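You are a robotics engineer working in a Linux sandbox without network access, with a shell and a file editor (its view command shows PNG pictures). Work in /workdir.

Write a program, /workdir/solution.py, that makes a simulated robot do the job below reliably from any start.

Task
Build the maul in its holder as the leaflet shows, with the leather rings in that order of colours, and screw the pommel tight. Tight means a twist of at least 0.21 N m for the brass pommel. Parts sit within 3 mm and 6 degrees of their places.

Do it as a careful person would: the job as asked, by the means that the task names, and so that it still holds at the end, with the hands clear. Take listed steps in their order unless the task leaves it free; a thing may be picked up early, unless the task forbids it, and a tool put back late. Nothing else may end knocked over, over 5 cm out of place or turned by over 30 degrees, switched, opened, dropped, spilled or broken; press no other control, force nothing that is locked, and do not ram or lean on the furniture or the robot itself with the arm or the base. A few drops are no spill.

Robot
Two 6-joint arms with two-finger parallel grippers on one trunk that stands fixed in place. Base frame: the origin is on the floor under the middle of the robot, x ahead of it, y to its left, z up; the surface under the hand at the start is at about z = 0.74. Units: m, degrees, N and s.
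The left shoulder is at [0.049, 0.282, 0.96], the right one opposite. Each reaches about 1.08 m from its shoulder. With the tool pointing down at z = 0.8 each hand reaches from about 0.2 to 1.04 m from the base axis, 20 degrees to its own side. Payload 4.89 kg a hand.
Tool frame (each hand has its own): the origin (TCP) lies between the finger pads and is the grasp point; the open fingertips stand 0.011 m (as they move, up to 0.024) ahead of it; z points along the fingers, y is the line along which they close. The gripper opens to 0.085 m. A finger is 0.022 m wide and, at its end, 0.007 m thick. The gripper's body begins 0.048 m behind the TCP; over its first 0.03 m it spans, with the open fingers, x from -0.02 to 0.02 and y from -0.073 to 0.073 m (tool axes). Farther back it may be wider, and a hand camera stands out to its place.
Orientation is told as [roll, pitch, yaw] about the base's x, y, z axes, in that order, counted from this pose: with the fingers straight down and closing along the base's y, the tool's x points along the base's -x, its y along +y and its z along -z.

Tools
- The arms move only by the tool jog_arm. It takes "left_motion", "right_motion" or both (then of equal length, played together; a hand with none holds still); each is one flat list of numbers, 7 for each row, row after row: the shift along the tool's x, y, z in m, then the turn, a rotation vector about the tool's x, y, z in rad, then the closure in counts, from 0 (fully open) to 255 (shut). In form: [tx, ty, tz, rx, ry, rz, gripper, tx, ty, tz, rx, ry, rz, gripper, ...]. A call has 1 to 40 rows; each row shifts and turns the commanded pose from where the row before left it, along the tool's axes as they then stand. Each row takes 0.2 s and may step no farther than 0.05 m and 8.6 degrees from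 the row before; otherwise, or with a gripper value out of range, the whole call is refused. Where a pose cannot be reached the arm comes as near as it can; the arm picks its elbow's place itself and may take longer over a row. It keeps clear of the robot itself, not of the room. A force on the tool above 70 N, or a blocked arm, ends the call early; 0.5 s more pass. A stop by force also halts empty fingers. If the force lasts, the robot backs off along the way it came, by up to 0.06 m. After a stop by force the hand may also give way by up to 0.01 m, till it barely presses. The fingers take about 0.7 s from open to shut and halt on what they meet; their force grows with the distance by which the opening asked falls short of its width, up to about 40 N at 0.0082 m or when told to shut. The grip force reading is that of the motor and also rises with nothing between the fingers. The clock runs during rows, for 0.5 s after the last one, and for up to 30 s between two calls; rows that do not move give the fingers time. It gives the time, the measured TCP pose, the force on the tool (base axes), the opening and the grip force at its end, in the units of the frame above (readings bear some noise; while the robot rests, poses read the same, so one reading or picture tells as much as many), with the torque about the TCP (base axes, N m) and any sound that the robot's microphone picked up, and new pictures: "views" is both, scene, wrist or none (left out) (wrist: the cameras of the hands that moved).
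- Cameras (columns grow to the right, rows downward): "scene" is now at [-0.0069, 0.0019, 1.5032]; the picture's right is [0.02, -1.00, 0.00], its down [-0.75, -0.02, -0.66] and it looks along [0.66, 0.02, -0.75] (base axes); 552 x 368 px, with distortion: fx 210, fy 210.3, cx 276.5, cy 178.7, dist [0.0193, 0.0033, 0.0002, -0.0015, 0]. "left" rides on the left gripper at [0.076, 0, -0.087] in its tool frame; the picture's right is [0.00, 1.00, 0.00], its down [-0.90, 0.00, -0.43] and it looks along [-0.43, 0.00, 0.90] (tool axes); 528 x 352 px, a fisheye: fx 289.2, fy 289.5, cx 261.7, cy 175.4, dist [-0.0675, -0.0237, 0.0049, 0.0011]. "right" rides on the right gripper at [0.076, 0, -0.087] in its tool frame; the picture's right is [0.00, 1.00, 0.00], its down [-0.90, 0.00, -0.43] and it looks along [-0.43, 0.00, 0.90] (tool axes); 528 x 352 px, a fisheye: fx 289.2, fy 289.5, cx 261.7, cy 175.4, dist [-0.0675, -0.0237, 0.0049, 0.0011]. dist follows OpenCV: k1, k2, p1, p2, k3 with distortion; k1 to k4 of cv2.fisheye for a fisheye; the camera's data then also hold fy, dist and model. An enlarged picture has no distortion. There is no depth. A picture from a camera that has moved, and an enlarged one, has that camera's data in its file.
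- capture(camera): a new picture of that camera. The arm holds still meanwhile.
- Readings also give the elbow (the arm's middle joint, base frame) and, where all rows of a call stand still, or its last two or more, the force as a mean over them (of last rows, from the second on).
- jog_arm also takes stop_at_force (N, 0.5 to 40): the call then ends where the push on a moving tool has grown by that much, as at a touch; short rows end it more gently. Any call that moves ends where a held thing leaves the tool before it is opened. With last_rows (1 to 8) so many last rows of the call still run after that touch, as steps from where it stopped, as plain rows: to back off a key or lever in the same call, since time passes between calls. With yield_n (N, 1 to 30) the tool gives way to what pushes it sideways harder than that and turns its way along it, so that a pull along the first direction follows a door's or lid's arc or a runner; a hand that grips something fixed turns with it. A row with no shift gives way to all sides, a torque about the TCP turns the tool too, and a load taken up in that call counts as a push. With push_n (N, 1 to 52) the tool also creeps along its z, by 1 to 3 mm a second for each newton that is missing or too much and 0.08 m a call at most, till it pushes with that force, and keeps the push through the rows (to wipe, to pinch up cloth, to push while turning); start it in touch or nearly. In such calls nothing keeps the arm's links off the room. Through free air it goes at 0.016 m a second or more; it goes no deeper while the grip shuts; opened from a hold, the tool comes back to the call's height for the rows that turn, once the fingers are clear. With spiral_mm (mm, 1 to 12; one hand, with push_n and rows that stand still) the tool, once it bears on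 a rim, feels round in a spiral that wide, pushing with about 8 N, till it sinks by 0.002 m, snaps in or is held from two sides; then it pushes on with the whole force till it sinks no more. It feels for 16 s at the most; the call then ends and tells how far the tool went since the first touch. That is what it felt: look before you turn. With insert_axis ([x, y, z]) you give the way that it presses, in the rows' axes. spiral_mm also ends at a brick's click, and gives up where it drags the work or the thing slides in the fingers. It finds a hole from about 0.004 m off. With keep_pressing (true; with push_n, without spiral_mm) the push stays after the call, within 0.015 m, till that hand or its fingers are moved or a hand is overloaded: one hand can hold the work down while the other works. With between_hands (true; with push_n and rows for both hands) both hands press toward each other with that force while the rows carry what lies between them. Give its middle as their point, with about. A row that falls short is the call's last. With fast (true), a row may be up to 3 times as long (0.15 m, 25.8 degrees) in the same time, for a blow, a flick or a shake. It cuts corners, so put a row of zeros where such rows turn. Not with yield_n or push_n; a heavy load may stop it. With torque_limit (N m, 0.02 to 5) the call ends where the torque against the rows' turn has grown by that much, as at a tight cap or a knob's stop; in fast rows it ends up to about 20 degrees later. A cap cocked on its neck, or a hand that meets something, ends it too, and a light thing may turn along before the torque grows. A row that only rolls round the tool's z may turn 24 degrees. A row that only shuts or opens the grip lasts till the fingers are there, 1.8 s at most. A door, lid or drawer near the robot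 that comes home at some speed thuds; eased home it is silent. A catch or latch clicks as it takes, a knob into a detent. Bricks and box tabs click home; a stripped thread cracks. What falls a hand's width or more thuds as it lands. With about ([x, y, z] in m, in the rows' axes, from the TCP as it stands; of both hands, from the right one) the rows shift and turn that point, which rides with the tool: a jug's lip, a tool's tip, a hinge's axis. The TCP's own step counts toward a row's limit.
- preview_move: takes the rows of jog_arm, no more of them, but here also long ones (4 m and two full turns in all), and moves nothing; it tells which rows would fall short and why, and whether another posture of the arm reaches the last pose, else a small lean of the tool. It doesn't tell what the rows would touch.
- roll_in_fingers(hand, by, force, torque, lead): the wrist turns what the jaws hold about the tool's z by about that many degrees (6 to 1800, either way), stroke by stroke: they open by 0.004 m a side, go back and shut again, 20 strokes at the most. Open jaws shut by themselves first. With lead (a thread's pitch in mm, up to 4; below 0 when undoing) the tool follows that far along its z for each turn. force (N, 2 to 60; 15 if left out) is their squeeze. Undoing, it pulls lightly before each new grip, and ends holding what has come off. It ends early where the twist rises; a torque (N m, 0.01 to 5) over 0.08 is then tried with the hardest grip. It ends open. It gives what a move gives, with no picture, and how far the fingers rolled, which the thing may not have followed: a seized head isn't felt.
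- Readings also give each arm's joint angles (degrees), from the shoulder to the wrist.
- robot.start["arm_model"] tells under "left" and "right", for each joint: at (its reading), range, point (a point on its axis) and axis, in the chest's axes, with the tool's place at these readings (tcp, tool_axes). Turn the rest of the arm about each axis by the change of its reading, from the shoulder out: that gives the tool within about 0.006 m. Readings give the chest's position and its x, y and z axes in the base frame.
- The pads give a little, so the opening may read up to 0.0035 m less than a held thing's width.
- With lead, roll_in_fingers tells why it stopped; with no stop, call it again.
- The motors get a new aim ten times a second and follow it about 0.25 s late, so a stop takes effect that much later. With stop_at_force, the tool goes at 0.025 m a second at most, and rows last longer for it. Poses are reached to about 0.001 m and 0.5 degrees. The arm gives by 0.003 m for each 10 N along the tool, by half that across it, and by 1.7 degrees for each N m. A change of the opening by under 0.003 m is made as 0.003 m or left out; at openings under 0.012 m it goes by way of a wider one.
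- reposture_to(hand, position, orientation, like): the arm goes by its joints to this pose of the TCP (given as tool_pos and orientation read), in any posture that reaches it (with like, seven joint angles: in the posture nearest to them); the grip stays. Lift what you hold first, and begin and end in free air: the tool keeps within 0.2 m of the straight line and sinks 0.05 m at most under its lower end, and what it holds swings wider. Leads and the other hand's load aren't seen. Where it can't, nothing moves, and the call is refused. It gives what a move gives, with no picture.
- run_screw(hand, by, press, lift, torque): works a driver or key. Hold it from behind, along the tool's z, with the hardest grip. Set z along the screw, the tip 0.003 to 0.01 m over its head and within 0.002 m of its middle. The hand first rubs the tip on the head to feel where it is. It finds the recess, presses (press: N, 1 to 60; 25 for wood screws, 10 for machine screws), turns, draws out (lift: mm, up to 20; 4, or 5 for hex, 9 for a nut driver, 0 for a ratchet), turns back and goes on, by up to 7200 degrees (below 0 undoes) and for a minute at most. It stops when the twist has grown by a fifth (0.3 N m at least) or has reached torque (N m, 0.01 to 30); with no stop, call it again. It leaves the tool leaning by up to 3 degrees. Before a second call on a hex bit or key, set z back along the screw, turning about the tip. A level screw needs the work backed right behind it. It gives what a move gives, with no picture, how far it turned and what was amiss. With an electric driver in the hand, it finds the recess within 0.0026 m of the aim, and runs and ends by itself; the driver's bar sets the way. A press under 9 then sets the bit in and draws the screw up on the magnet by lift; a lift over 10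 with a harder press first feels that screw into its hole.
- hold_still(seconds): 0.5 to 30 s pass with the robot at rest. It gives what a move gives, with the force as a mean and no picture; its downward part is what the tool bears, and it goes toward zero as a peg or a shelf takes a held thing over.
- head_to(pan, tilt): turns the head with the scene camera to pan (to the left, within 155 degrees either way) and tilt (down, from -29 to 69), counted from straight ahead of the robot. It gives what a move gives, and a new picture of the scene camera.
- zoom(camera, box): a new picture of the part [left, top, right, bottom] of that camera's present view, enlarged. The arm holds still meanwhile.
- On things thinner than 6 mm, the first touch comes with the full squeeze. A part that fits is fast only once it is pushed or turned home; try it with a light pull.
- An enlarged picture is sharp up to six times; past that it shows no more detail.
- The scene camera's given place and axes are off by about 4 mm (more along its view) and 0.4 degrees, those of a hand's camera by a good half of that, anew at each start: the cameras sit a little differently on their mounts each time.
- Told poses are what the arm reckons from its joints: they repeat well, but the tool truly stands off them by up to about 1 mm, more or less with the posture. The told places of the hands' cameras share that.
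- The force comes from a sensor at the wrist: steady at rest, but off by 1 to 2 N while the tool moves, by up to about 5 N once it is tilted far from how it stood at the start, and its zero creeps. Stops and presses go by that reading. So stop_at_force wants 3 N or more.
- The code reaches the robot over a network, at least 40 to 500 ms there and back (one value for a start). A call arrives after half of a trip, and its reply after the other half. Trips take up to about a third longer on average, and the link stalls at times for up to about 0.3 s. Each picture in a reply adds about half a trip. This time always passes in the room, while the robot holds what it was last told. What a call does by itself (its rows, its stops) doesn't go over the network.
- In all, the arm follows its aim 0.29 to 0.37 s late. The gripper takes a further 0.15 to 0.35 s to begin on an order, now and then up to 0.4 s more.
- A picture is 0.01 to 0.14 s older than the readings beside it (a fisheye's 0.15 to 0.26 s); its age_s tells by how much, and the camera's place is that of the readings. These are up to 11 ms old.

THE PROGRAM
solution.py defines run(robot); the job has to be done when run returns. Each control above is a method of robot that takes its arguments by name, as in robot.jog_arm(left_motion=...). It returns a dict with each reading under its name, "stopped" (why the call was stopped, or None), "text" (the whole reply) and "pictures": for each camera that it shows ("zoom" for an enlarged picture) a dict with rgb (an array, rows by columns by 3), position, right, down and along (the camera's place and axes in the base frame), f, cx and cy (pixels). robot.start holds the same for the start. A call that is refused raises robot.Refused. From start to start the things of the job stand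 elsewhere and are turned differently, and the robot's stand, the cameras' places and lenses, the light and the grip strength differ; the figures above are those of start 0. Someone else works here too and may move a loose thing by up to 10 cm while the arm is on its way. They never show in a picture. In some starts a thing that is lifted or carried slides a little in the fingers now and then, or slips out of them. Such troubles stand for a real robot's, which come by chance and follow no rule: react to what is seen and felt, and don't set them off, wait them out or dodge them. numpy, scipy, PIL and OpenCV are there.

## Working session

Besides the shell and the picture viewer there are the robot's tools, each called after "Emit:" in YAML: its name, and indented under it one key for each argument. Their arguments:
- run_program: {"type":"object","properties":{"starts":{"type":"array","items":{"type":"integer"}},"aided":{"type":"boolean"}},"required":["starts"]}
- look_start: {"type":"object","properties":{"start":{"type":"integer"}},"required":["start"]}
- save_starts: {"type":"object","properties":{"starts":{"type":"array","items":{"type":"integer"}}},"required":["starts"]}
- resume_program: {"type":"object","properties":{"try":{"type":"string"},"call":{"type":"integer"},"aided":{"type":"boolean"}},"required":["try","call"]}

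Start 0 reads:
time_s: 0.0
left_tool_pos: [0.5524, 0.2456, 1.0203]
left_orientation: [-0.1, -0.1, 0.2]
left_wrist_force: [0.0, 0.0, 0.0]
left_ft_torque: [0.0, 0.0, 0.0]
left_grip_width: 0.0851
left_finger_force: 0.0
left_joint angles: [4.6, 4.3, 0.0, 103.7, 108.2, 89.9, 4.8]
left_elbow: [0.091, 0.41, 1.384]
right_tool_pos: [0.6865, -0.3677, 1.0786]
right_orientation: [-0.2, -0.1, 0.1]
right_wrist_force: [0.0, 0.0, 0.0]
right_ft_torque: [0.0, 0.0, 0.0]
right_grip_width: 0.0851
right_finger_force: 0.1
right_joint angles: [-7.5, 17.0, 0.0, 79.7, 96.8, 90.1, -7.6]
right_elbow: [0.185, -0.4289, 1.3661]
chest position: [0.0, 0.0002, 0.96]
chest axes: [[1.0, 0.0004, 0.0], [-0.0004, 1.0, 0.0], [0.0, 0.0, 1.0]]
head pan, tilt: [1.4, 48.6]
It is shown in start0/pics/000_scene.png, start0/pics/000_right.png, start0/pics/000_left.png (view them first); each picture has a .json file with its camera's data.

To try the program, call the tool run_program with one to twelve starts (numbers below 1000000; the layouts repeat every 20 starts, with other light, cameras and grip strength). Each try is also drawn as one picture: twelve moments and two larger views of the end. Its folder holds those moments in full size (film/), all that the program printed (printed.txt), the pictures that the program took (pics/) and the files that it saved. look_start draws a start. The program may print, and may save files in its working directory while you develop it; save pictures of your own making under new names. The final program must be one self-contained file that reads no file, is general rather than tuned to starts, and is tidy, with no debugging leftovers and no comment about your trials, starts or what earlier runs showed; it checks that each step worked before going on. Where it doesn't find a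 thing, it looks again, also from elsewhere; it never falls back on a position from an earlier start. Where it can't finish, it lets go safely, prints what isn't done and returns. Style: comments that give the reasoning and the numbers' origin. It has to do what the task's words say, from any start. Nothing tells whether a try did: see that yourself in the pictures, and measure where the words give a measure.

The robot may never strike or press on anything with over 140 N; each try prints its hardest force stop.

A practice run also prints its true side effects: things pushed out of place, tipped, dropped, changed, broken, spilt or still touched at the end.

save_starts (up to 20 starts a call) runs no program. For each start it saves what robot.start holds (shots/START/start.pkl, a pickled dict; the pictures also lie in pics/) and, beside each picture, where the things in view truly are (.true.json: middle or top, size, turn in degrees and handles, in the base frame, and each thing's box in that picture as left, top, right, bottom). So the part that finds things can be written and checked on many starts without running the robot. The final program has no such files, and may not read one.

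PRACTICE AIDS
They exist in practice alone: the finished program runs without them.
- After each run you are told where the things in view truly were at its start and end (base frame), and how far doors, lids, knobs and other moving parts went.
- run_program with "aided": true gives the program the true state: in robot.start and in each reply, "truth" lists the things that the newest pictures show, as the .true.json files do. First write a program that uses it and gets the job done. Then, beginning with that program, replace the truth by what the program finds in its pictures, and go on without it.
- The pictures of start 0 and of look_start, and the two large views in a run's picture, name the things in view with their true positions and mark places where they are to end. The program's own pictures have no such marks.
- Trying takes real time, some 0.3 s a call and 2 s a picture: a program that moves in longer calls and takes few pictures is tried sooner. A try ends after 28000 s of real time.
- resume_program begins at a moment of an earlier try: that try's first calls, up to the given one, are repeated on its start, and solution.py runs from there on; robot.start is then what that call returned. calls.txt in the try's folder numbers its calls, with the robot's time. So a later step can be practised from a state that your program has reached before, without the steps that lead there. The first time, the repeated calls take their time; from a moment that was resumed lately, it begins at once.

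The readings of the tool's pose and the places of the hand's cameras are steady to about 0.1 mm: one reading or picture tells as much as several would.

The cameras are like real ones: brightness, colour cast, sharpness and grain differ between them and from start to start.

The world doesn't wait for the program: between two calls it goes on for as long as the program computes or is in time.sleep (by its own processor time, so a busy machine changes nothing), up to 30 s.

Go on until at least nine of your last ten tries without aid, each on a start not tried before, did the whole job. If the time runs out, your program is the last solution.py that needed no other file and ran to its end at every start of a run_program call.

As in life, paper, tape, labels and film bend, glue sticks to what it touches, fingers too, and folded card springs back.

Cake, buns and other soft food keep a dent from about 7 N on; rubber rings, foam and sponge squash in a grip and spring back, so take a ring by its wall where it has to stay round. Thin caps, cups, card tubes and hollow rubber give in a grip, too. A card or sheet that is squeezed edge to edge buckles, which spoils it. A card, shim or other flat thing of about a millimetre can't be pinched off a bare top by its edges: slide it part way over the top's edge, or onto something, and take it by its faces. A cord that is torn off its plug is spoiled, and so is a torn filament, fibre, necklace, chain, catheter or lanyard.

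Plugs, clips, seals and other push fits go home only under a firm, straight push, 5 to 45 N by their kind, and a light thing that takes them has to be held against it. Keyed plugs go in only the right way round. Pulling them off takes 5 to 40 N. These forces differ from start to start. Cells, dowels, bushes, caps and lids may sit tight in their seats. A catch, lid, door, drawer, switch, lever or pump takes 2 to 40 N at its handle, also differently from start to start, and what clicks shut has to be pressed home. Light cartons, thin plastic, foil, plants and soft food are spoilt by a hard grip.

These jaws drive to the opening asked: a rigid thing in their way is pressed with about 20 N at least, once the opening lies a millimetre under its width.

```bash
cd /workdir; ls -laR . | head -50; cat start0/pics/*.json; nproc; free -g; python3 -V
```

```text
.:
total 16
drwxr-xr-x  4 agent agent 4096 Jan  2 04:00 .
drwxr-xr-x 22 root  root  4096 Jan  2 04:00 ..
drwxr-xr-x  2 agent agent 4096 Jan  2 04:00 pics
drwxr-xr-x  3 agent agent 4096 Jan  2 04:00 start0

./pics:
total 8
drwxr-xr-x 2 agent agent 4096 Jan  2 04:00 .
drwxr-xr-x 4 agent agent 4096 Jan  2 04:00 ..

./start0:
total 12
drwxr-xr-x 3 agent agent 4096 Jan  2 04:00 .
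drwxr-xr-x 4 agent agent 4096 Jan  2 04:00 ..
drwxr-xr-x 2 agent agent 4096 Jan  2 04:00 pics

./start0/pics:
total 856
drwxr-xr-x 2 agent agent   4096 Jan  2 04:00 .
drwxr-xr-x 3 agent agent   4096 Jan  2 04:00 ..
-rw-r--r-- 1 agent agent    272 Jan  1  1970 000_left.json
-rw-r--r-- 1 agent agent 246950 Jan  1  1970 000_left.png
-rw-r--r-- 1 agent agent    275 Jan  1  1970 000_right.json
-rw-r--r-- 1 agent agent 306486 Jan  1  1970 000_right.png
-rw-r--r-- 1 agent agent    277 Jan  1  1970 000_scene.json
-rw-r--r-- 1 agent agent 298874 Jan  1  1970 000_scene.png
{"position": [0.4759, 0.2452, 1.106], "right": [-0.0041, 1.0, -0.0017], "down": [0.9024, 0.0044, 0.4308], "along": [0.4308, 0.0002, -0.9024], "f": 289.2, "cx": 261.7, "cy": 175.4, "fy": 289.5, "dist": [-0.0675, -0.0237, 0.0049, 0.0011], "model": "fisheye", "age_s": 0.167}{"position": [0.6103, -0.3683, 1.1659], "right": [-0.0027, 1.0, -0.0027], "down": [0.9023, 0.0036, 0.4311], "along": [0.4311, -0.0013, -0.9024], "f": 289.2, "cx": 261.7, "cy": 175.4, "fy": 289.5, "dist": [-0.0675, -0.0237, 0.0049, 0.0011], "model": "fisheye", "age_s": 0.163}{"position": [-0.0069, 0.0019, 1.5032], "right": [0.0247, -0.9997, 0.0], "down": [-0.7494, -0.0186, -0.6618], "along": [0.6616, 0.0164, -0.7497], "f": 210.0, "cx": 276.5, "cy": 178.7, "fy": 210.3, "dist": [0.0193, 0.0033, 0.0002, -0.0015, 0], "model": "radial", "age_s": 0.027}2
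               total        used        free      shared  buff/cache   available
Mem:               3           0           3           0           0           3
Swap:              0           0           0
Python 3.13.15
```

View /workdir/start0/pics/000_scene.png

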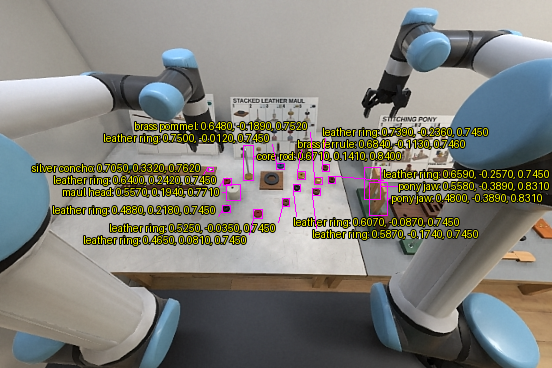

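View /workdir/start0/pics/000_right.png

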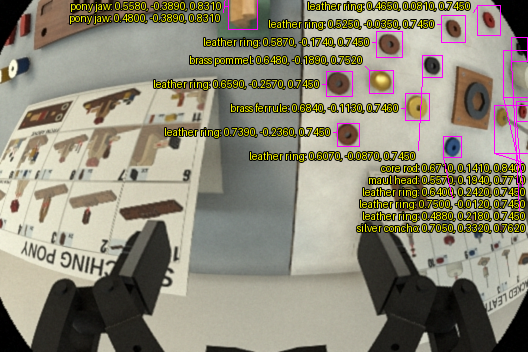

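View /workdir/start0/pics/000_left.png

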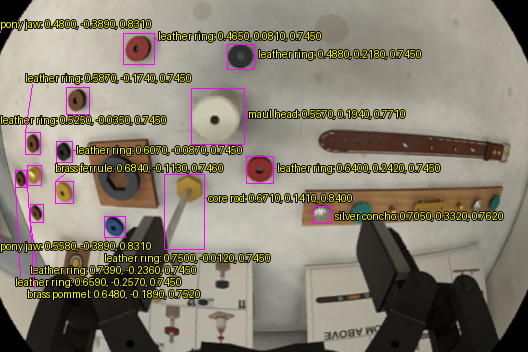

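Emit:
save_starts:
  starts: [0,1,2,3,4,5,6,7,8,9,10,11,12,13,14,15,16,17,18,19]

```text
shots/0: start.pkl, pics/000_scene.true.json, pics/000_right.true.json, pics/000_left.true.json
shots/1: start.pkl, pics/000_scene.true.json, pics/000_right.true.json, pics/000_left.true.json
shots/2: start.pkl, pics/000_scene.true.json, pics/000_right.true.json, pics/000_left.true.json
shots/3: start.pkl, pics/000_scene.true.json, pics/000_right.true.json, pics/000_left.true.json
shots/4: start.pkl, pics/000_scene.true.json, pics/000_right.true.json, pics/000_left.true.json
shots/5: start.pkl, pics/000_scene.true.json, pics/000_right.true.json, pics/000_left.true.json
shots/6: start.pkl, pics/000_scene.true.json, pics/000_right.true.json, pics/000_left.true.json
shots/7: start.pkl, pics/000_scene.true.json, pics/000_right.true.json, pics/000_left.true.json
shots/8: start.pkl, pics/000_scene.true.json, pics/000_right.true.json, pics/000_left.true.json
shots/9: start.pkl, pics/000_scene.true.json, pics/000_right.true.json, pics/000_left.true.json
shots/10: start.pkl, pics/000_scene.true.json, pics/000_right.true.json, pics/000_left.true.json
shots/11: start.pkl, pics/000_scene.true.json, pics/000_right.true.json, pics/000_left.true.json
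shots/12: start.pkl, pics/000_scene.true.json, pics/000_right.true.json, pics/000_left.true.json
shots/13: start.pkl, pics/000_scene.true.json, pics/000_right.true.json, pics/000_left.true.json
shots/14: start.pkl, pics/000_scene.true.json, pics/000_right.true.json, pics/000_left.true.json
shots/15: start.pkl, pics/000_scene.true.json, pics/000_right.true.json, pics/000_left.true.json
shots/16: start.pkl, pics/000_scene.true.json, pics/000_right.true.json, pics/000_left.true.json
shots/17: start.pkl, pics/000_scene.true.json, pics/000_right.true.json, pics/000_left.true.json
shots/18: start.pkl, pics/000_scene.true.json, pics/000_right.true.json, pics/000_left.true.json
shots/19: start.pkl, pics/000_scene.true.json, pics/000_right.true.json, pics/000_left.true.json
```

Emit:
look_start:
  start: 1

```text
time_s: 0.0
left_tool_pos: [0.6448, 0.2658, 1.0619]
left_orientation: [0.0, 0.0, 0.0]
left_wrist_force: [0.0, 0.0, 0.0]
left_ft_torque: [0.0, 0.0, 0.0]
left_grip_width: 0.0853
left_finger_force: 0.1
left_joint angles: [1.9, 14.1, 0.0, 85.9, 100.0, 90.0, 1.9]
left_elbow: [0.163, 0.4091, 1.372]
right_tool_pos: [0.6852, -0.2568, 1.0309]
right_orientation: [0.0, 0.0, 0.0]
right_wrist_force: [0.0, 0.0, 0.0]
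right_ft_torque: [0.0, 0.0, 0.0]
right_grip_width: 0.0853
right_finger_force: 0.0
right_joint angles: [2.7, 20.6, 0.0, 82.0, 102.6, 90.0, 2.7]
right_elbow: [0.2091, -0.4061, 1.358]
chest position: [-0.0, 0.0, 0.9601]
chest axes: [[1.0, 0.0, 0.0], [0.0, 1.0, 0.0], [0.0, 0.0, 1.0]]
head pan, tilt: [4.0, 52.1]
pictures: runs/002_start1/pics/000_scene.png, runs/002_start1/pics/000_right.png, runs/002_start1/pics/000_left.png
```

```bash
cd /workdir; ls -R shots/0 runs; cat shots/0/pics/000_scene.true.json; echo; python3 -c "
import pickle
d=pickle.load(open('shots/0/start.pkl','rb'))
for k,v in d.items():
    if k=='pictures':
        for c,p in v.items(): print(c,{a:(b if a!='rgb' else b.shape) for a,b in p.items()})
    else: print(k,v)
"
```

```text
runs:
002_start1

runs/002_start1:
pics

runs/002_start1/pics:
000_left.json
000_left.png
000_right.json
000_right.png
000_scene.json
000_scene.png

shots/0:
pics
start.pkl

shots/0/pics:
000_left.json
000_left.png
000_left.true.json
000_right.json
000_right.png
000_right.true.json
000_scene.json
000_scene.png
000_scene.true.json
{"time_s": 0.0, "things": [{"name": "core rod", "centre": [0.671, 0.141, 0.84], "size": [0.042, 0.036, 0.199], "yaw": -3.0, "tilt": 0, "foot_top_z": [0.74, 0.939], "box": [243, 145, 253, 180]}, {"name": "maul head", "centre": [0.557, 0.194, 0.771], "size": [0.054, 0.054, 0.062], "yaw": -12.0, "tilt": 0, "foot_top_z": [0.74, 0.802], "box": [226, 184, 240, 200]}, {"name": "brass ferrule", "centre": [0.684, -0.113, 0.746], "size": [0.039, 0.039, 0.012], "yaw": 171.0, "tilt": 0, "foot_top_z": [0.74, 0.752], "box": [297, 171, 305, 179]}, {"name": "leather ring", "centre": [0.607, -0.087, 0.745], "size": [0.031, 0.031, 0.011], "yaw": -33.0, "tilt": 0, "foot_top_z": [0.74, 0.751], "box": [293, 184, 300, 191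]}, {"name": "leather ring", "centre": [0.525, -0.035, 0.745], "size": [0.034, 0.034, 0.011], "yaw": -28.0, "tilt": 0, "foot_top_z": [0.74, 0.751], "box": [282, 198, 289, 206]}, {"name": "leather ring", "centre": [0.587, -0.174, 0.745], "size": [0.034, 0.034, 0.011], "yaw": -97.0, "tilt": 0, "foot_top_z": [0.74, 0.751], "box": [312, 188, 320, 195]}, {"name": "leather ring", "centre": [0.64, 0.242, 0.745], "size": [0.036, 0.036, 0.011], "yaw": 89.0, "tilt": 0, "foot_top_z": [0.74, 0.751], "box": [223, 178, 231, 185]}, {"name": "leather ring", "centre": [0.75, -0.012, 0.745], "size": [0.037, 0.037, 0.011], "yaw": -103.0, "tilt": 0, "foot_top_z": [0.74, 0.751], "box": [276, 163, 284, 169]}, {"name": "leather ring", "centre": [0.465, 0.081, 0.745], "size": [0.036, 0.036, 0.011], "yaw": -145.0, "tilt": 0, "foot_top_z": [0.74, 0.751], "box": [253, 209, 262, 218]}, {"name": "leather ring", "centre": [0.739, -0.236, 0.745], "size": [0.034, 0.034, 0.011], "yaw": -126.0, "tilt": 0, "foot_top_z": [0.74, 0.751], "box": [322, 164, 329, 171]}, {"name": "leather ring", "centre": [0.659, -0.257, 0.745], "size": [0.034, 0.034, 0.011], "yaw": 123.0, "tilt": 0, "foot_top_z": [0.74, 0.751], "box": [328, 176, 335, 183]}, {"name": "leather ring", "centre": [0.488, 0.218, 0.745], "size": [0.031, 0.031, 0.011], "yaw": 24.0, "tilt": 0, "foot_top_z": [0.74, 0.751], "box": [222, 205, 230, 212]}, {"name": "brass pommel", "centre": [0.648, -0.189, 0.752], "size": [0.032, 0.032, 0.024], "yaw": 16.0, "tilt": 0, "foot_top_z": [0.74, 0.764], "box": [314, 177, 322, 184]}, {"name": "pony jaw", "centre": [0.558, -0.389, 0.831], "size": [0.028, 0.044, 0.168], "yaw": -90.0, "tilt": 0, "foot_top_z": [0.747, 0.915], "box": [364, 167, 380, 199]}, {"name": "silver concho", "centre": [0.705, 0.332, 0.762], "size":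 [0.023, 0.023, 0.011], "yaw": 90.0, "tilt": 0, "foot_top_z": [0.757, 0.768], "box": [207, 167, 213, 171]}, {"name": "pony jaw", "centre": [0.48, -0.389, 0.831], "size": [0.028, 0.044, 0.168], "yaw": -90.0, "tilt": 0, "foot_top_z": [0.747, 0.915], "box": [369, 182, 387, 215]}]}
stopped None
text time_s: 0.0
left_tool_pos: [0.5524, 0.2456, 1.0203]
left_orientation: [-0.1, -0.1, 0.2]
left_wrist_force: [0.0, 0.0, 0.0]
left_ft_torque: [0.0, 0.0, 0.0]
left_grip_width: 0.0851
left_finger_force: 0.0
left_joint angles: [4.6, 4.3, 0.0, 103.7, 108.2, 89.9, 4.8]
left_elbow: [0.091, 0.41, 1.384]
right_tool_pos: [0.6865, -0.3677, 1.0786]
right_orientation: [-0.2, -0.1, 0.1]
right_wrist_force: [0.0, 0.0, 0.0]
right_ft_torque: [0.0, 0.0, 0.0]
right_grip_width: 0.0851
right_finger_force: 0.1
right_joint angles: [-7.5, 17.0, 0.0, 79.7, 96.8, 90.1, -7.6]
right_elbow: [0.185, -0.4289, 1.3661]
chest position: [0.0, 0.0002, 0.96]
chest axes: [[1.0, 0.0004, 0.0], [-0.0004, 1.0, 0.0], [0.0, 0.0, 1.0]]
head pan, tilt: [1.4, 48.6]
time_s 0.0
left_tool_pos [0.5524, 0.2456, 1.0203]
left_orientation [-0.1, -0.1, 0.2]
left_wrist_force [0.0, 0.0, 0.0]
left_ft_torque [0.0, 0.0, 0.0]
left_grip_width 0.0851
left_finger_force 0.0
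left_joint angles [4.6, 4.3, 0.0, 103.7, 108.2, 89.9, 4.8]
left_elbow [0.091, 0.41, 1.384]
right_tool_pos [0.6865, -0.3677, 1.0786]
right_orientation [-0.2, -0.1, 0.1]
right_wrist_force [0.0, 0.0, 0.0]
right_ft_torque [0.0, 0.0, 0.0]
right_grip_width 0.0851
right_finger_force 0.1
right_joint angles [-7.5, 17.0, 0.0, 79.7, 96.8, 90.1, -7.6]
right_elbow [0.185, -0.4289, 1.3661]
chest position [0.0, 0.0002, 0.96]
chest axes [[1.0, 0.0004, 0.0], [-0.0004, 1.0, 0.0], [0.0, 0.0, 1.0]]
head pan, tilt [1.4, 48.6]
scene {'position': array([-0.0069,  0.0019,  1.5032]), 'right': array([ 0.0247, -0.9997,  0.    ]), 'down': array([-0.7494, -0.0186, -0.6618]), 'along': array([ 0.6616,  0.0164, -0.7497]), 'f': 210.0, 'cx': 276.5, 'cy': 178.7, 'fy': 210.3, 'dist': array([ 0.0193,  0.0033,  0.0002, -0.0015,  0.    ]), 'model': 'radial', 'age_s': 0.027, 'rgb': (368, 552, 3)}
right {'position': array([ 0.6103, -0.3683,  1.1659]), 'right': array([-0.0027,  1.    , -0.0027]), 'down': array([0.9023, 0.0036, 0.4311]), 'along': array([ 0.4311, -0.0013, -0.9024]), 'f': 289.2, 'cx': 261.7, 'cy': 175.4, 'fy': 289.5, 'dist': array([-0.0675, -0.0237,  0.0049,  0.0011]), 'model': 'fisheye', 'age_s': 0.163, 'rgb': (352, 528, 3)}
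left {'position': array([0.4759, 0.2452, 1.106 ]), 'right': array([-0.0041,  1.    , -0.0017]), 'down': array([0.9024, 0.0044, 0.4308]), 'along': array([ 4.308e-01,  2.000e-04, -9.024e-01]), 'f': 289.2, 'cx': 261.7, 'cy': 175.4, 'fy': 289.5, 'dist': array([-0.0675, -0.0237,  0.0049,  0.0011]), 'model': 'fisheye', 'age_s': 0.167, 'rgb': (352, 528, 3)}
arm_model {'left': {'at': [4.62, 4.32, 0.0, 103.74, 108.15, 89.9, 4.77], 'range': [[-170.0, 170.0], [-95.0, 112.0], [0.0, 0.0], [2.0, 164.0], [-66.0, 273.0], [-170.0, 170.0], [-175.0, 175.0]], 'point': [[0.06, 0.42, 0.0], [0.0489, 0.2824, 0.0], [0.0489, 0.2824, 0.0], [0.0914, 0.4104, 0.4238], [0.4629, 0.3804, 0.3022], [0.4526, 0.2538, 0.3022], [0.5524, 0.2456, 0.2024]], 'axis': [[0.0, 0.0, -1.0], [0.0805, 0.9968, 0.0], [0.0, 0.0, 0.0], [0.0805, 0.9968, 0.0], [-0.0805, -0.9968, 0.0], [0.9968, -0.0805, 0.0015], [-0.0013, 0.0018, 1.0]], 'slides': [False, False, False, False, False, False, False], 'tcp': [0.5526, 0.2453, 0.0603], 'tool_axes': [[-1.0, -0.0027, -0.0013], [-0.0027, 1.0, -0.0018], [0.0013, -0.0018, -1.0]]}, 'right': {'at': [-7.5, 17.05, 0.0, 79.67, 96.82, 90.15, -7.58], 'range': [[-170.0, 170.0], [-95.0, 112.0], [0.0, 0.0], [2.0, 164.0], [-66.0, 273.0], [-170.0, 170.0], [-175.0, 175.0]], 'point': [[0.06, -0.42, 0.0], [0.078, -0.2832, 0.0], [0.078, -0.2832, 0.0], [0.1845, -0.4293, 0.4063], [0.5704, -0.4801, 0.3605], [0.587, -0.3542, 0.3605], [0.6863, -0.3676, 0.2607]], 'axis': [[0.0, 0.0, 1.0], [0.1305, 0.9914, 0.0], [0.0, 0.0, 0.0], [0.1305, 0.9914, 0.0], [-0.1305, -0.9914, 0.0], [-0.9914, 0.1305, -0.0018], [0.0014, -0.0028, -1.0]], 'slides': [False, False, False, False, False, False, False], 'tcp': [0.6865, -0.368, 0.1186], 'tool_axes': [[-1.0, -0.0013, -0.0014], [-0.0013, 1.0, -0.0028], [0.0014, -0.0028, -1.0]]}}
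```

View /workdir/runs/002_start1/pics/000_scene.png

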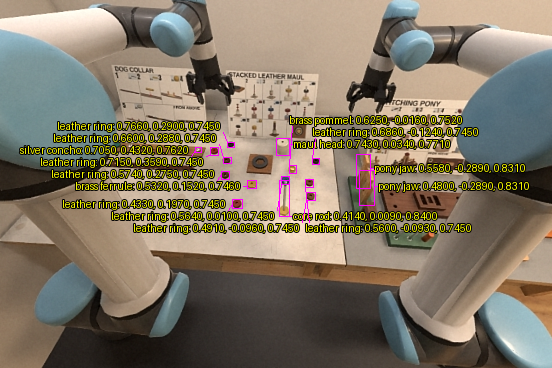

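```bash
cd /workdir; cat > solution.py <<'EOF'
import numpy as np
def run(robot):
    r = robot.zoom(camera="scene", box=[220, 85, 330, 160])
    print(r['text'])
    print({k:(v if k!='rgb' else v.shape) for k,v in r['pictures']['zoom'].items()})
    r = robot.zoom(camera="scene", box=[228, 95, 276, 127])
    r = robot.zoom(camera="scene", box=[200, 130, 350, 230])
    r = robot.zoom(camera="left", box=[80, 80, 260, 260])
    print({k:(v if k!='rgb' else v.shape) for k,v in r['pictures']['zoom'].items()})
EOF
python3 - <<'EOF'
import pickle, numpy as np, cv2
ims=[]
for s in range(20):
    d=pickle.load(open(f'shots/{s}/start.pkl','rb'))
    im=d['pictures']['scene']['rgb'].copy()
    cv2.putText(im,str(s),(5,25),0,0.8,(255,255,0),2)
    ims.append(im)
for k in range(0,20,4):
    cv2.imwrite(f'pics/m{k}.png',cv2.resize(np.vstack([np.hstack(ims[k:k+2]),np.hstack(ims[k+2:k+4])]),None,fx=1.5,fy=1.5,interpolation=cv2.INTER_CUBIC)[...,::-1])
EOF
```

```text
(no output)
```

Emit:
run_program:
  starts: [0]

```text
start 0: the program ran to its end; ended at 1 s after 4 calls; force stops 0; side effects: none; picture: runs/003_start0/film.png
truly, at the start (base frame, m): core rod middle [0.671, 0.141, 0.84], turned -3.0 degrees; maul head middle [0.557, 0.194, 0.771], turned -12.0 degrees; brass ferrule middle [0.684, -0.113, 0.746], turned 171.0 degrees; leather ring middle [0.607, -0.087, 0.745], turned -33.0 degrees; leather ring middle [0.525, -0.035, 0.745], turned -28.0 degrees; leather ring middle [0.587, -0.174, 0.745], turned -97.0 degrees; leather ring middle [0.64, 0.242, 0.745], turned 89.0 degrees; leather ring middle [0.75, -0.012, 0.745], turned -103.0 degrees; leather ring middle [0.465, 0.081, 0.745], turned -145.0 degrees; leather ring middle [0.739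, -0.236, 0.745], turned -126.0 degrees; leather ring middle [0.659, -0.257, 0.745], turned 123.0 degrees; leather ring middle [0.488, 0.218, 0.745], turned 24.0 degrees; brass pommel middle [0.648, -0.189, 0.752], turned 16.0 degrees; pony jaw middle [0.558, -0.389, 0.831], turned -90.0 degrees; silver concho middle [0.705, 0.332, 0.762], turned 90.0 degrees; pony jaw middle [0.48, -0.389, 0.831], turned -90.0 degrees
truly, at the end (base frame, m): core rod middle [0.671, 0.141, 0.84], turned -3.0 degrees; maul head middle [0.557, 0.194, 0.771], turned -12.0 degrees; brass ferrule middle [0.684, -0.113, 0.746], turned 171.0 degrees; leather ring middle [0.607, -0.087, 0.745], turned -33.0 degrees; leather ring middle [0.525, -0.035, 0.745], turned -28.0 degrees; leather ring middle [0.587, -0.174, 0.745], turned -97.0 degrees; leather ring middle [0.64, 0.242, 0.745], turned 89.0 degrees; leather ring middle [0.75, -0.012, 0.745], turned -103.0 degrees; leather ring middle [0.465, 0.081, 0.745], turned -145.0 degrees; leather ring middle [0.739, -0.236, 0.745], turned -126.0 degrees; leather ring middle [0.659, -0.257, 0.745], turned 123.0 degrees; leather ring middle [0.488, 0.218, 0.745], turned 24.0 degrees; brass pommel middle [0.648, -0.189, 0.752], turned 16.0 degrees; pony jaw middle [0.558, -0.389, 0.831], turned -90.0 degrees; silver concho middle [0.705, 0.332, 0.762], turned 90.0 degrees; pony jaw middle [0.48, -0.389, 0.831], turned -90.0 degrees
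4.99 times; it has an f, cx and cy of its own
{'position': array([-0.0068,  0.002 ,  1.5032]), 'right': array([ 0.0244, -0.9997,  0.    ]), 'down': array([-0.7495, -0.0183, -0.6618]), 'along': array([ 0.6616,  0.0161, -0.7497]), 'f': 1048.3, 'cx': 283.0, 'cy': 465.2, 'age_s': 0.03, 'rgb': (372, 552, 3)}
{'position': array([0.476, 0.245, 1.106]), 'right': array([-0.0037,  1.    , -0.0018]), 'down': array([0.9025, 0.004 , 0.4307]), 'along': array([ 4.307e-01, -1.000e-04, -9.025e-01]), 'f': 655.8, 'cx': 531.7, 'cy': 281.4, 'age_s': 0.191, 'rgb': (528, 528, 3)}
```

```bash
cd /workdir; ls -R runs/003_start0; cat runs/003_start0/calls.txt
```

```text
runs/003_start0:
calls.txt
film
film.png
pics
printed.txt
solution.py

runs/003_start0/film:
00_0s.png
01_0s.png
02_0s.png
03_0s.png
04_0s.png
05_0s.png
06_1s.png
07_1s.png
08_1s.png
09_1s.png
10_1s.png
11_1s.png

runs/003_start0/pics:
000_left.json
000_left.png
000_right.json
000_right.png
000_scene.json
000_scene.png
001_zoom.json
001_zoom.png
002_zoom.json
002_zoom.png
003_zoom.json
003_zoom.png
004_zoom.json
004_zoom.png
1 0.1 s zoom
2 0.2 s zoom
3 0.4 s zoom
4 0.6 s zoom
```

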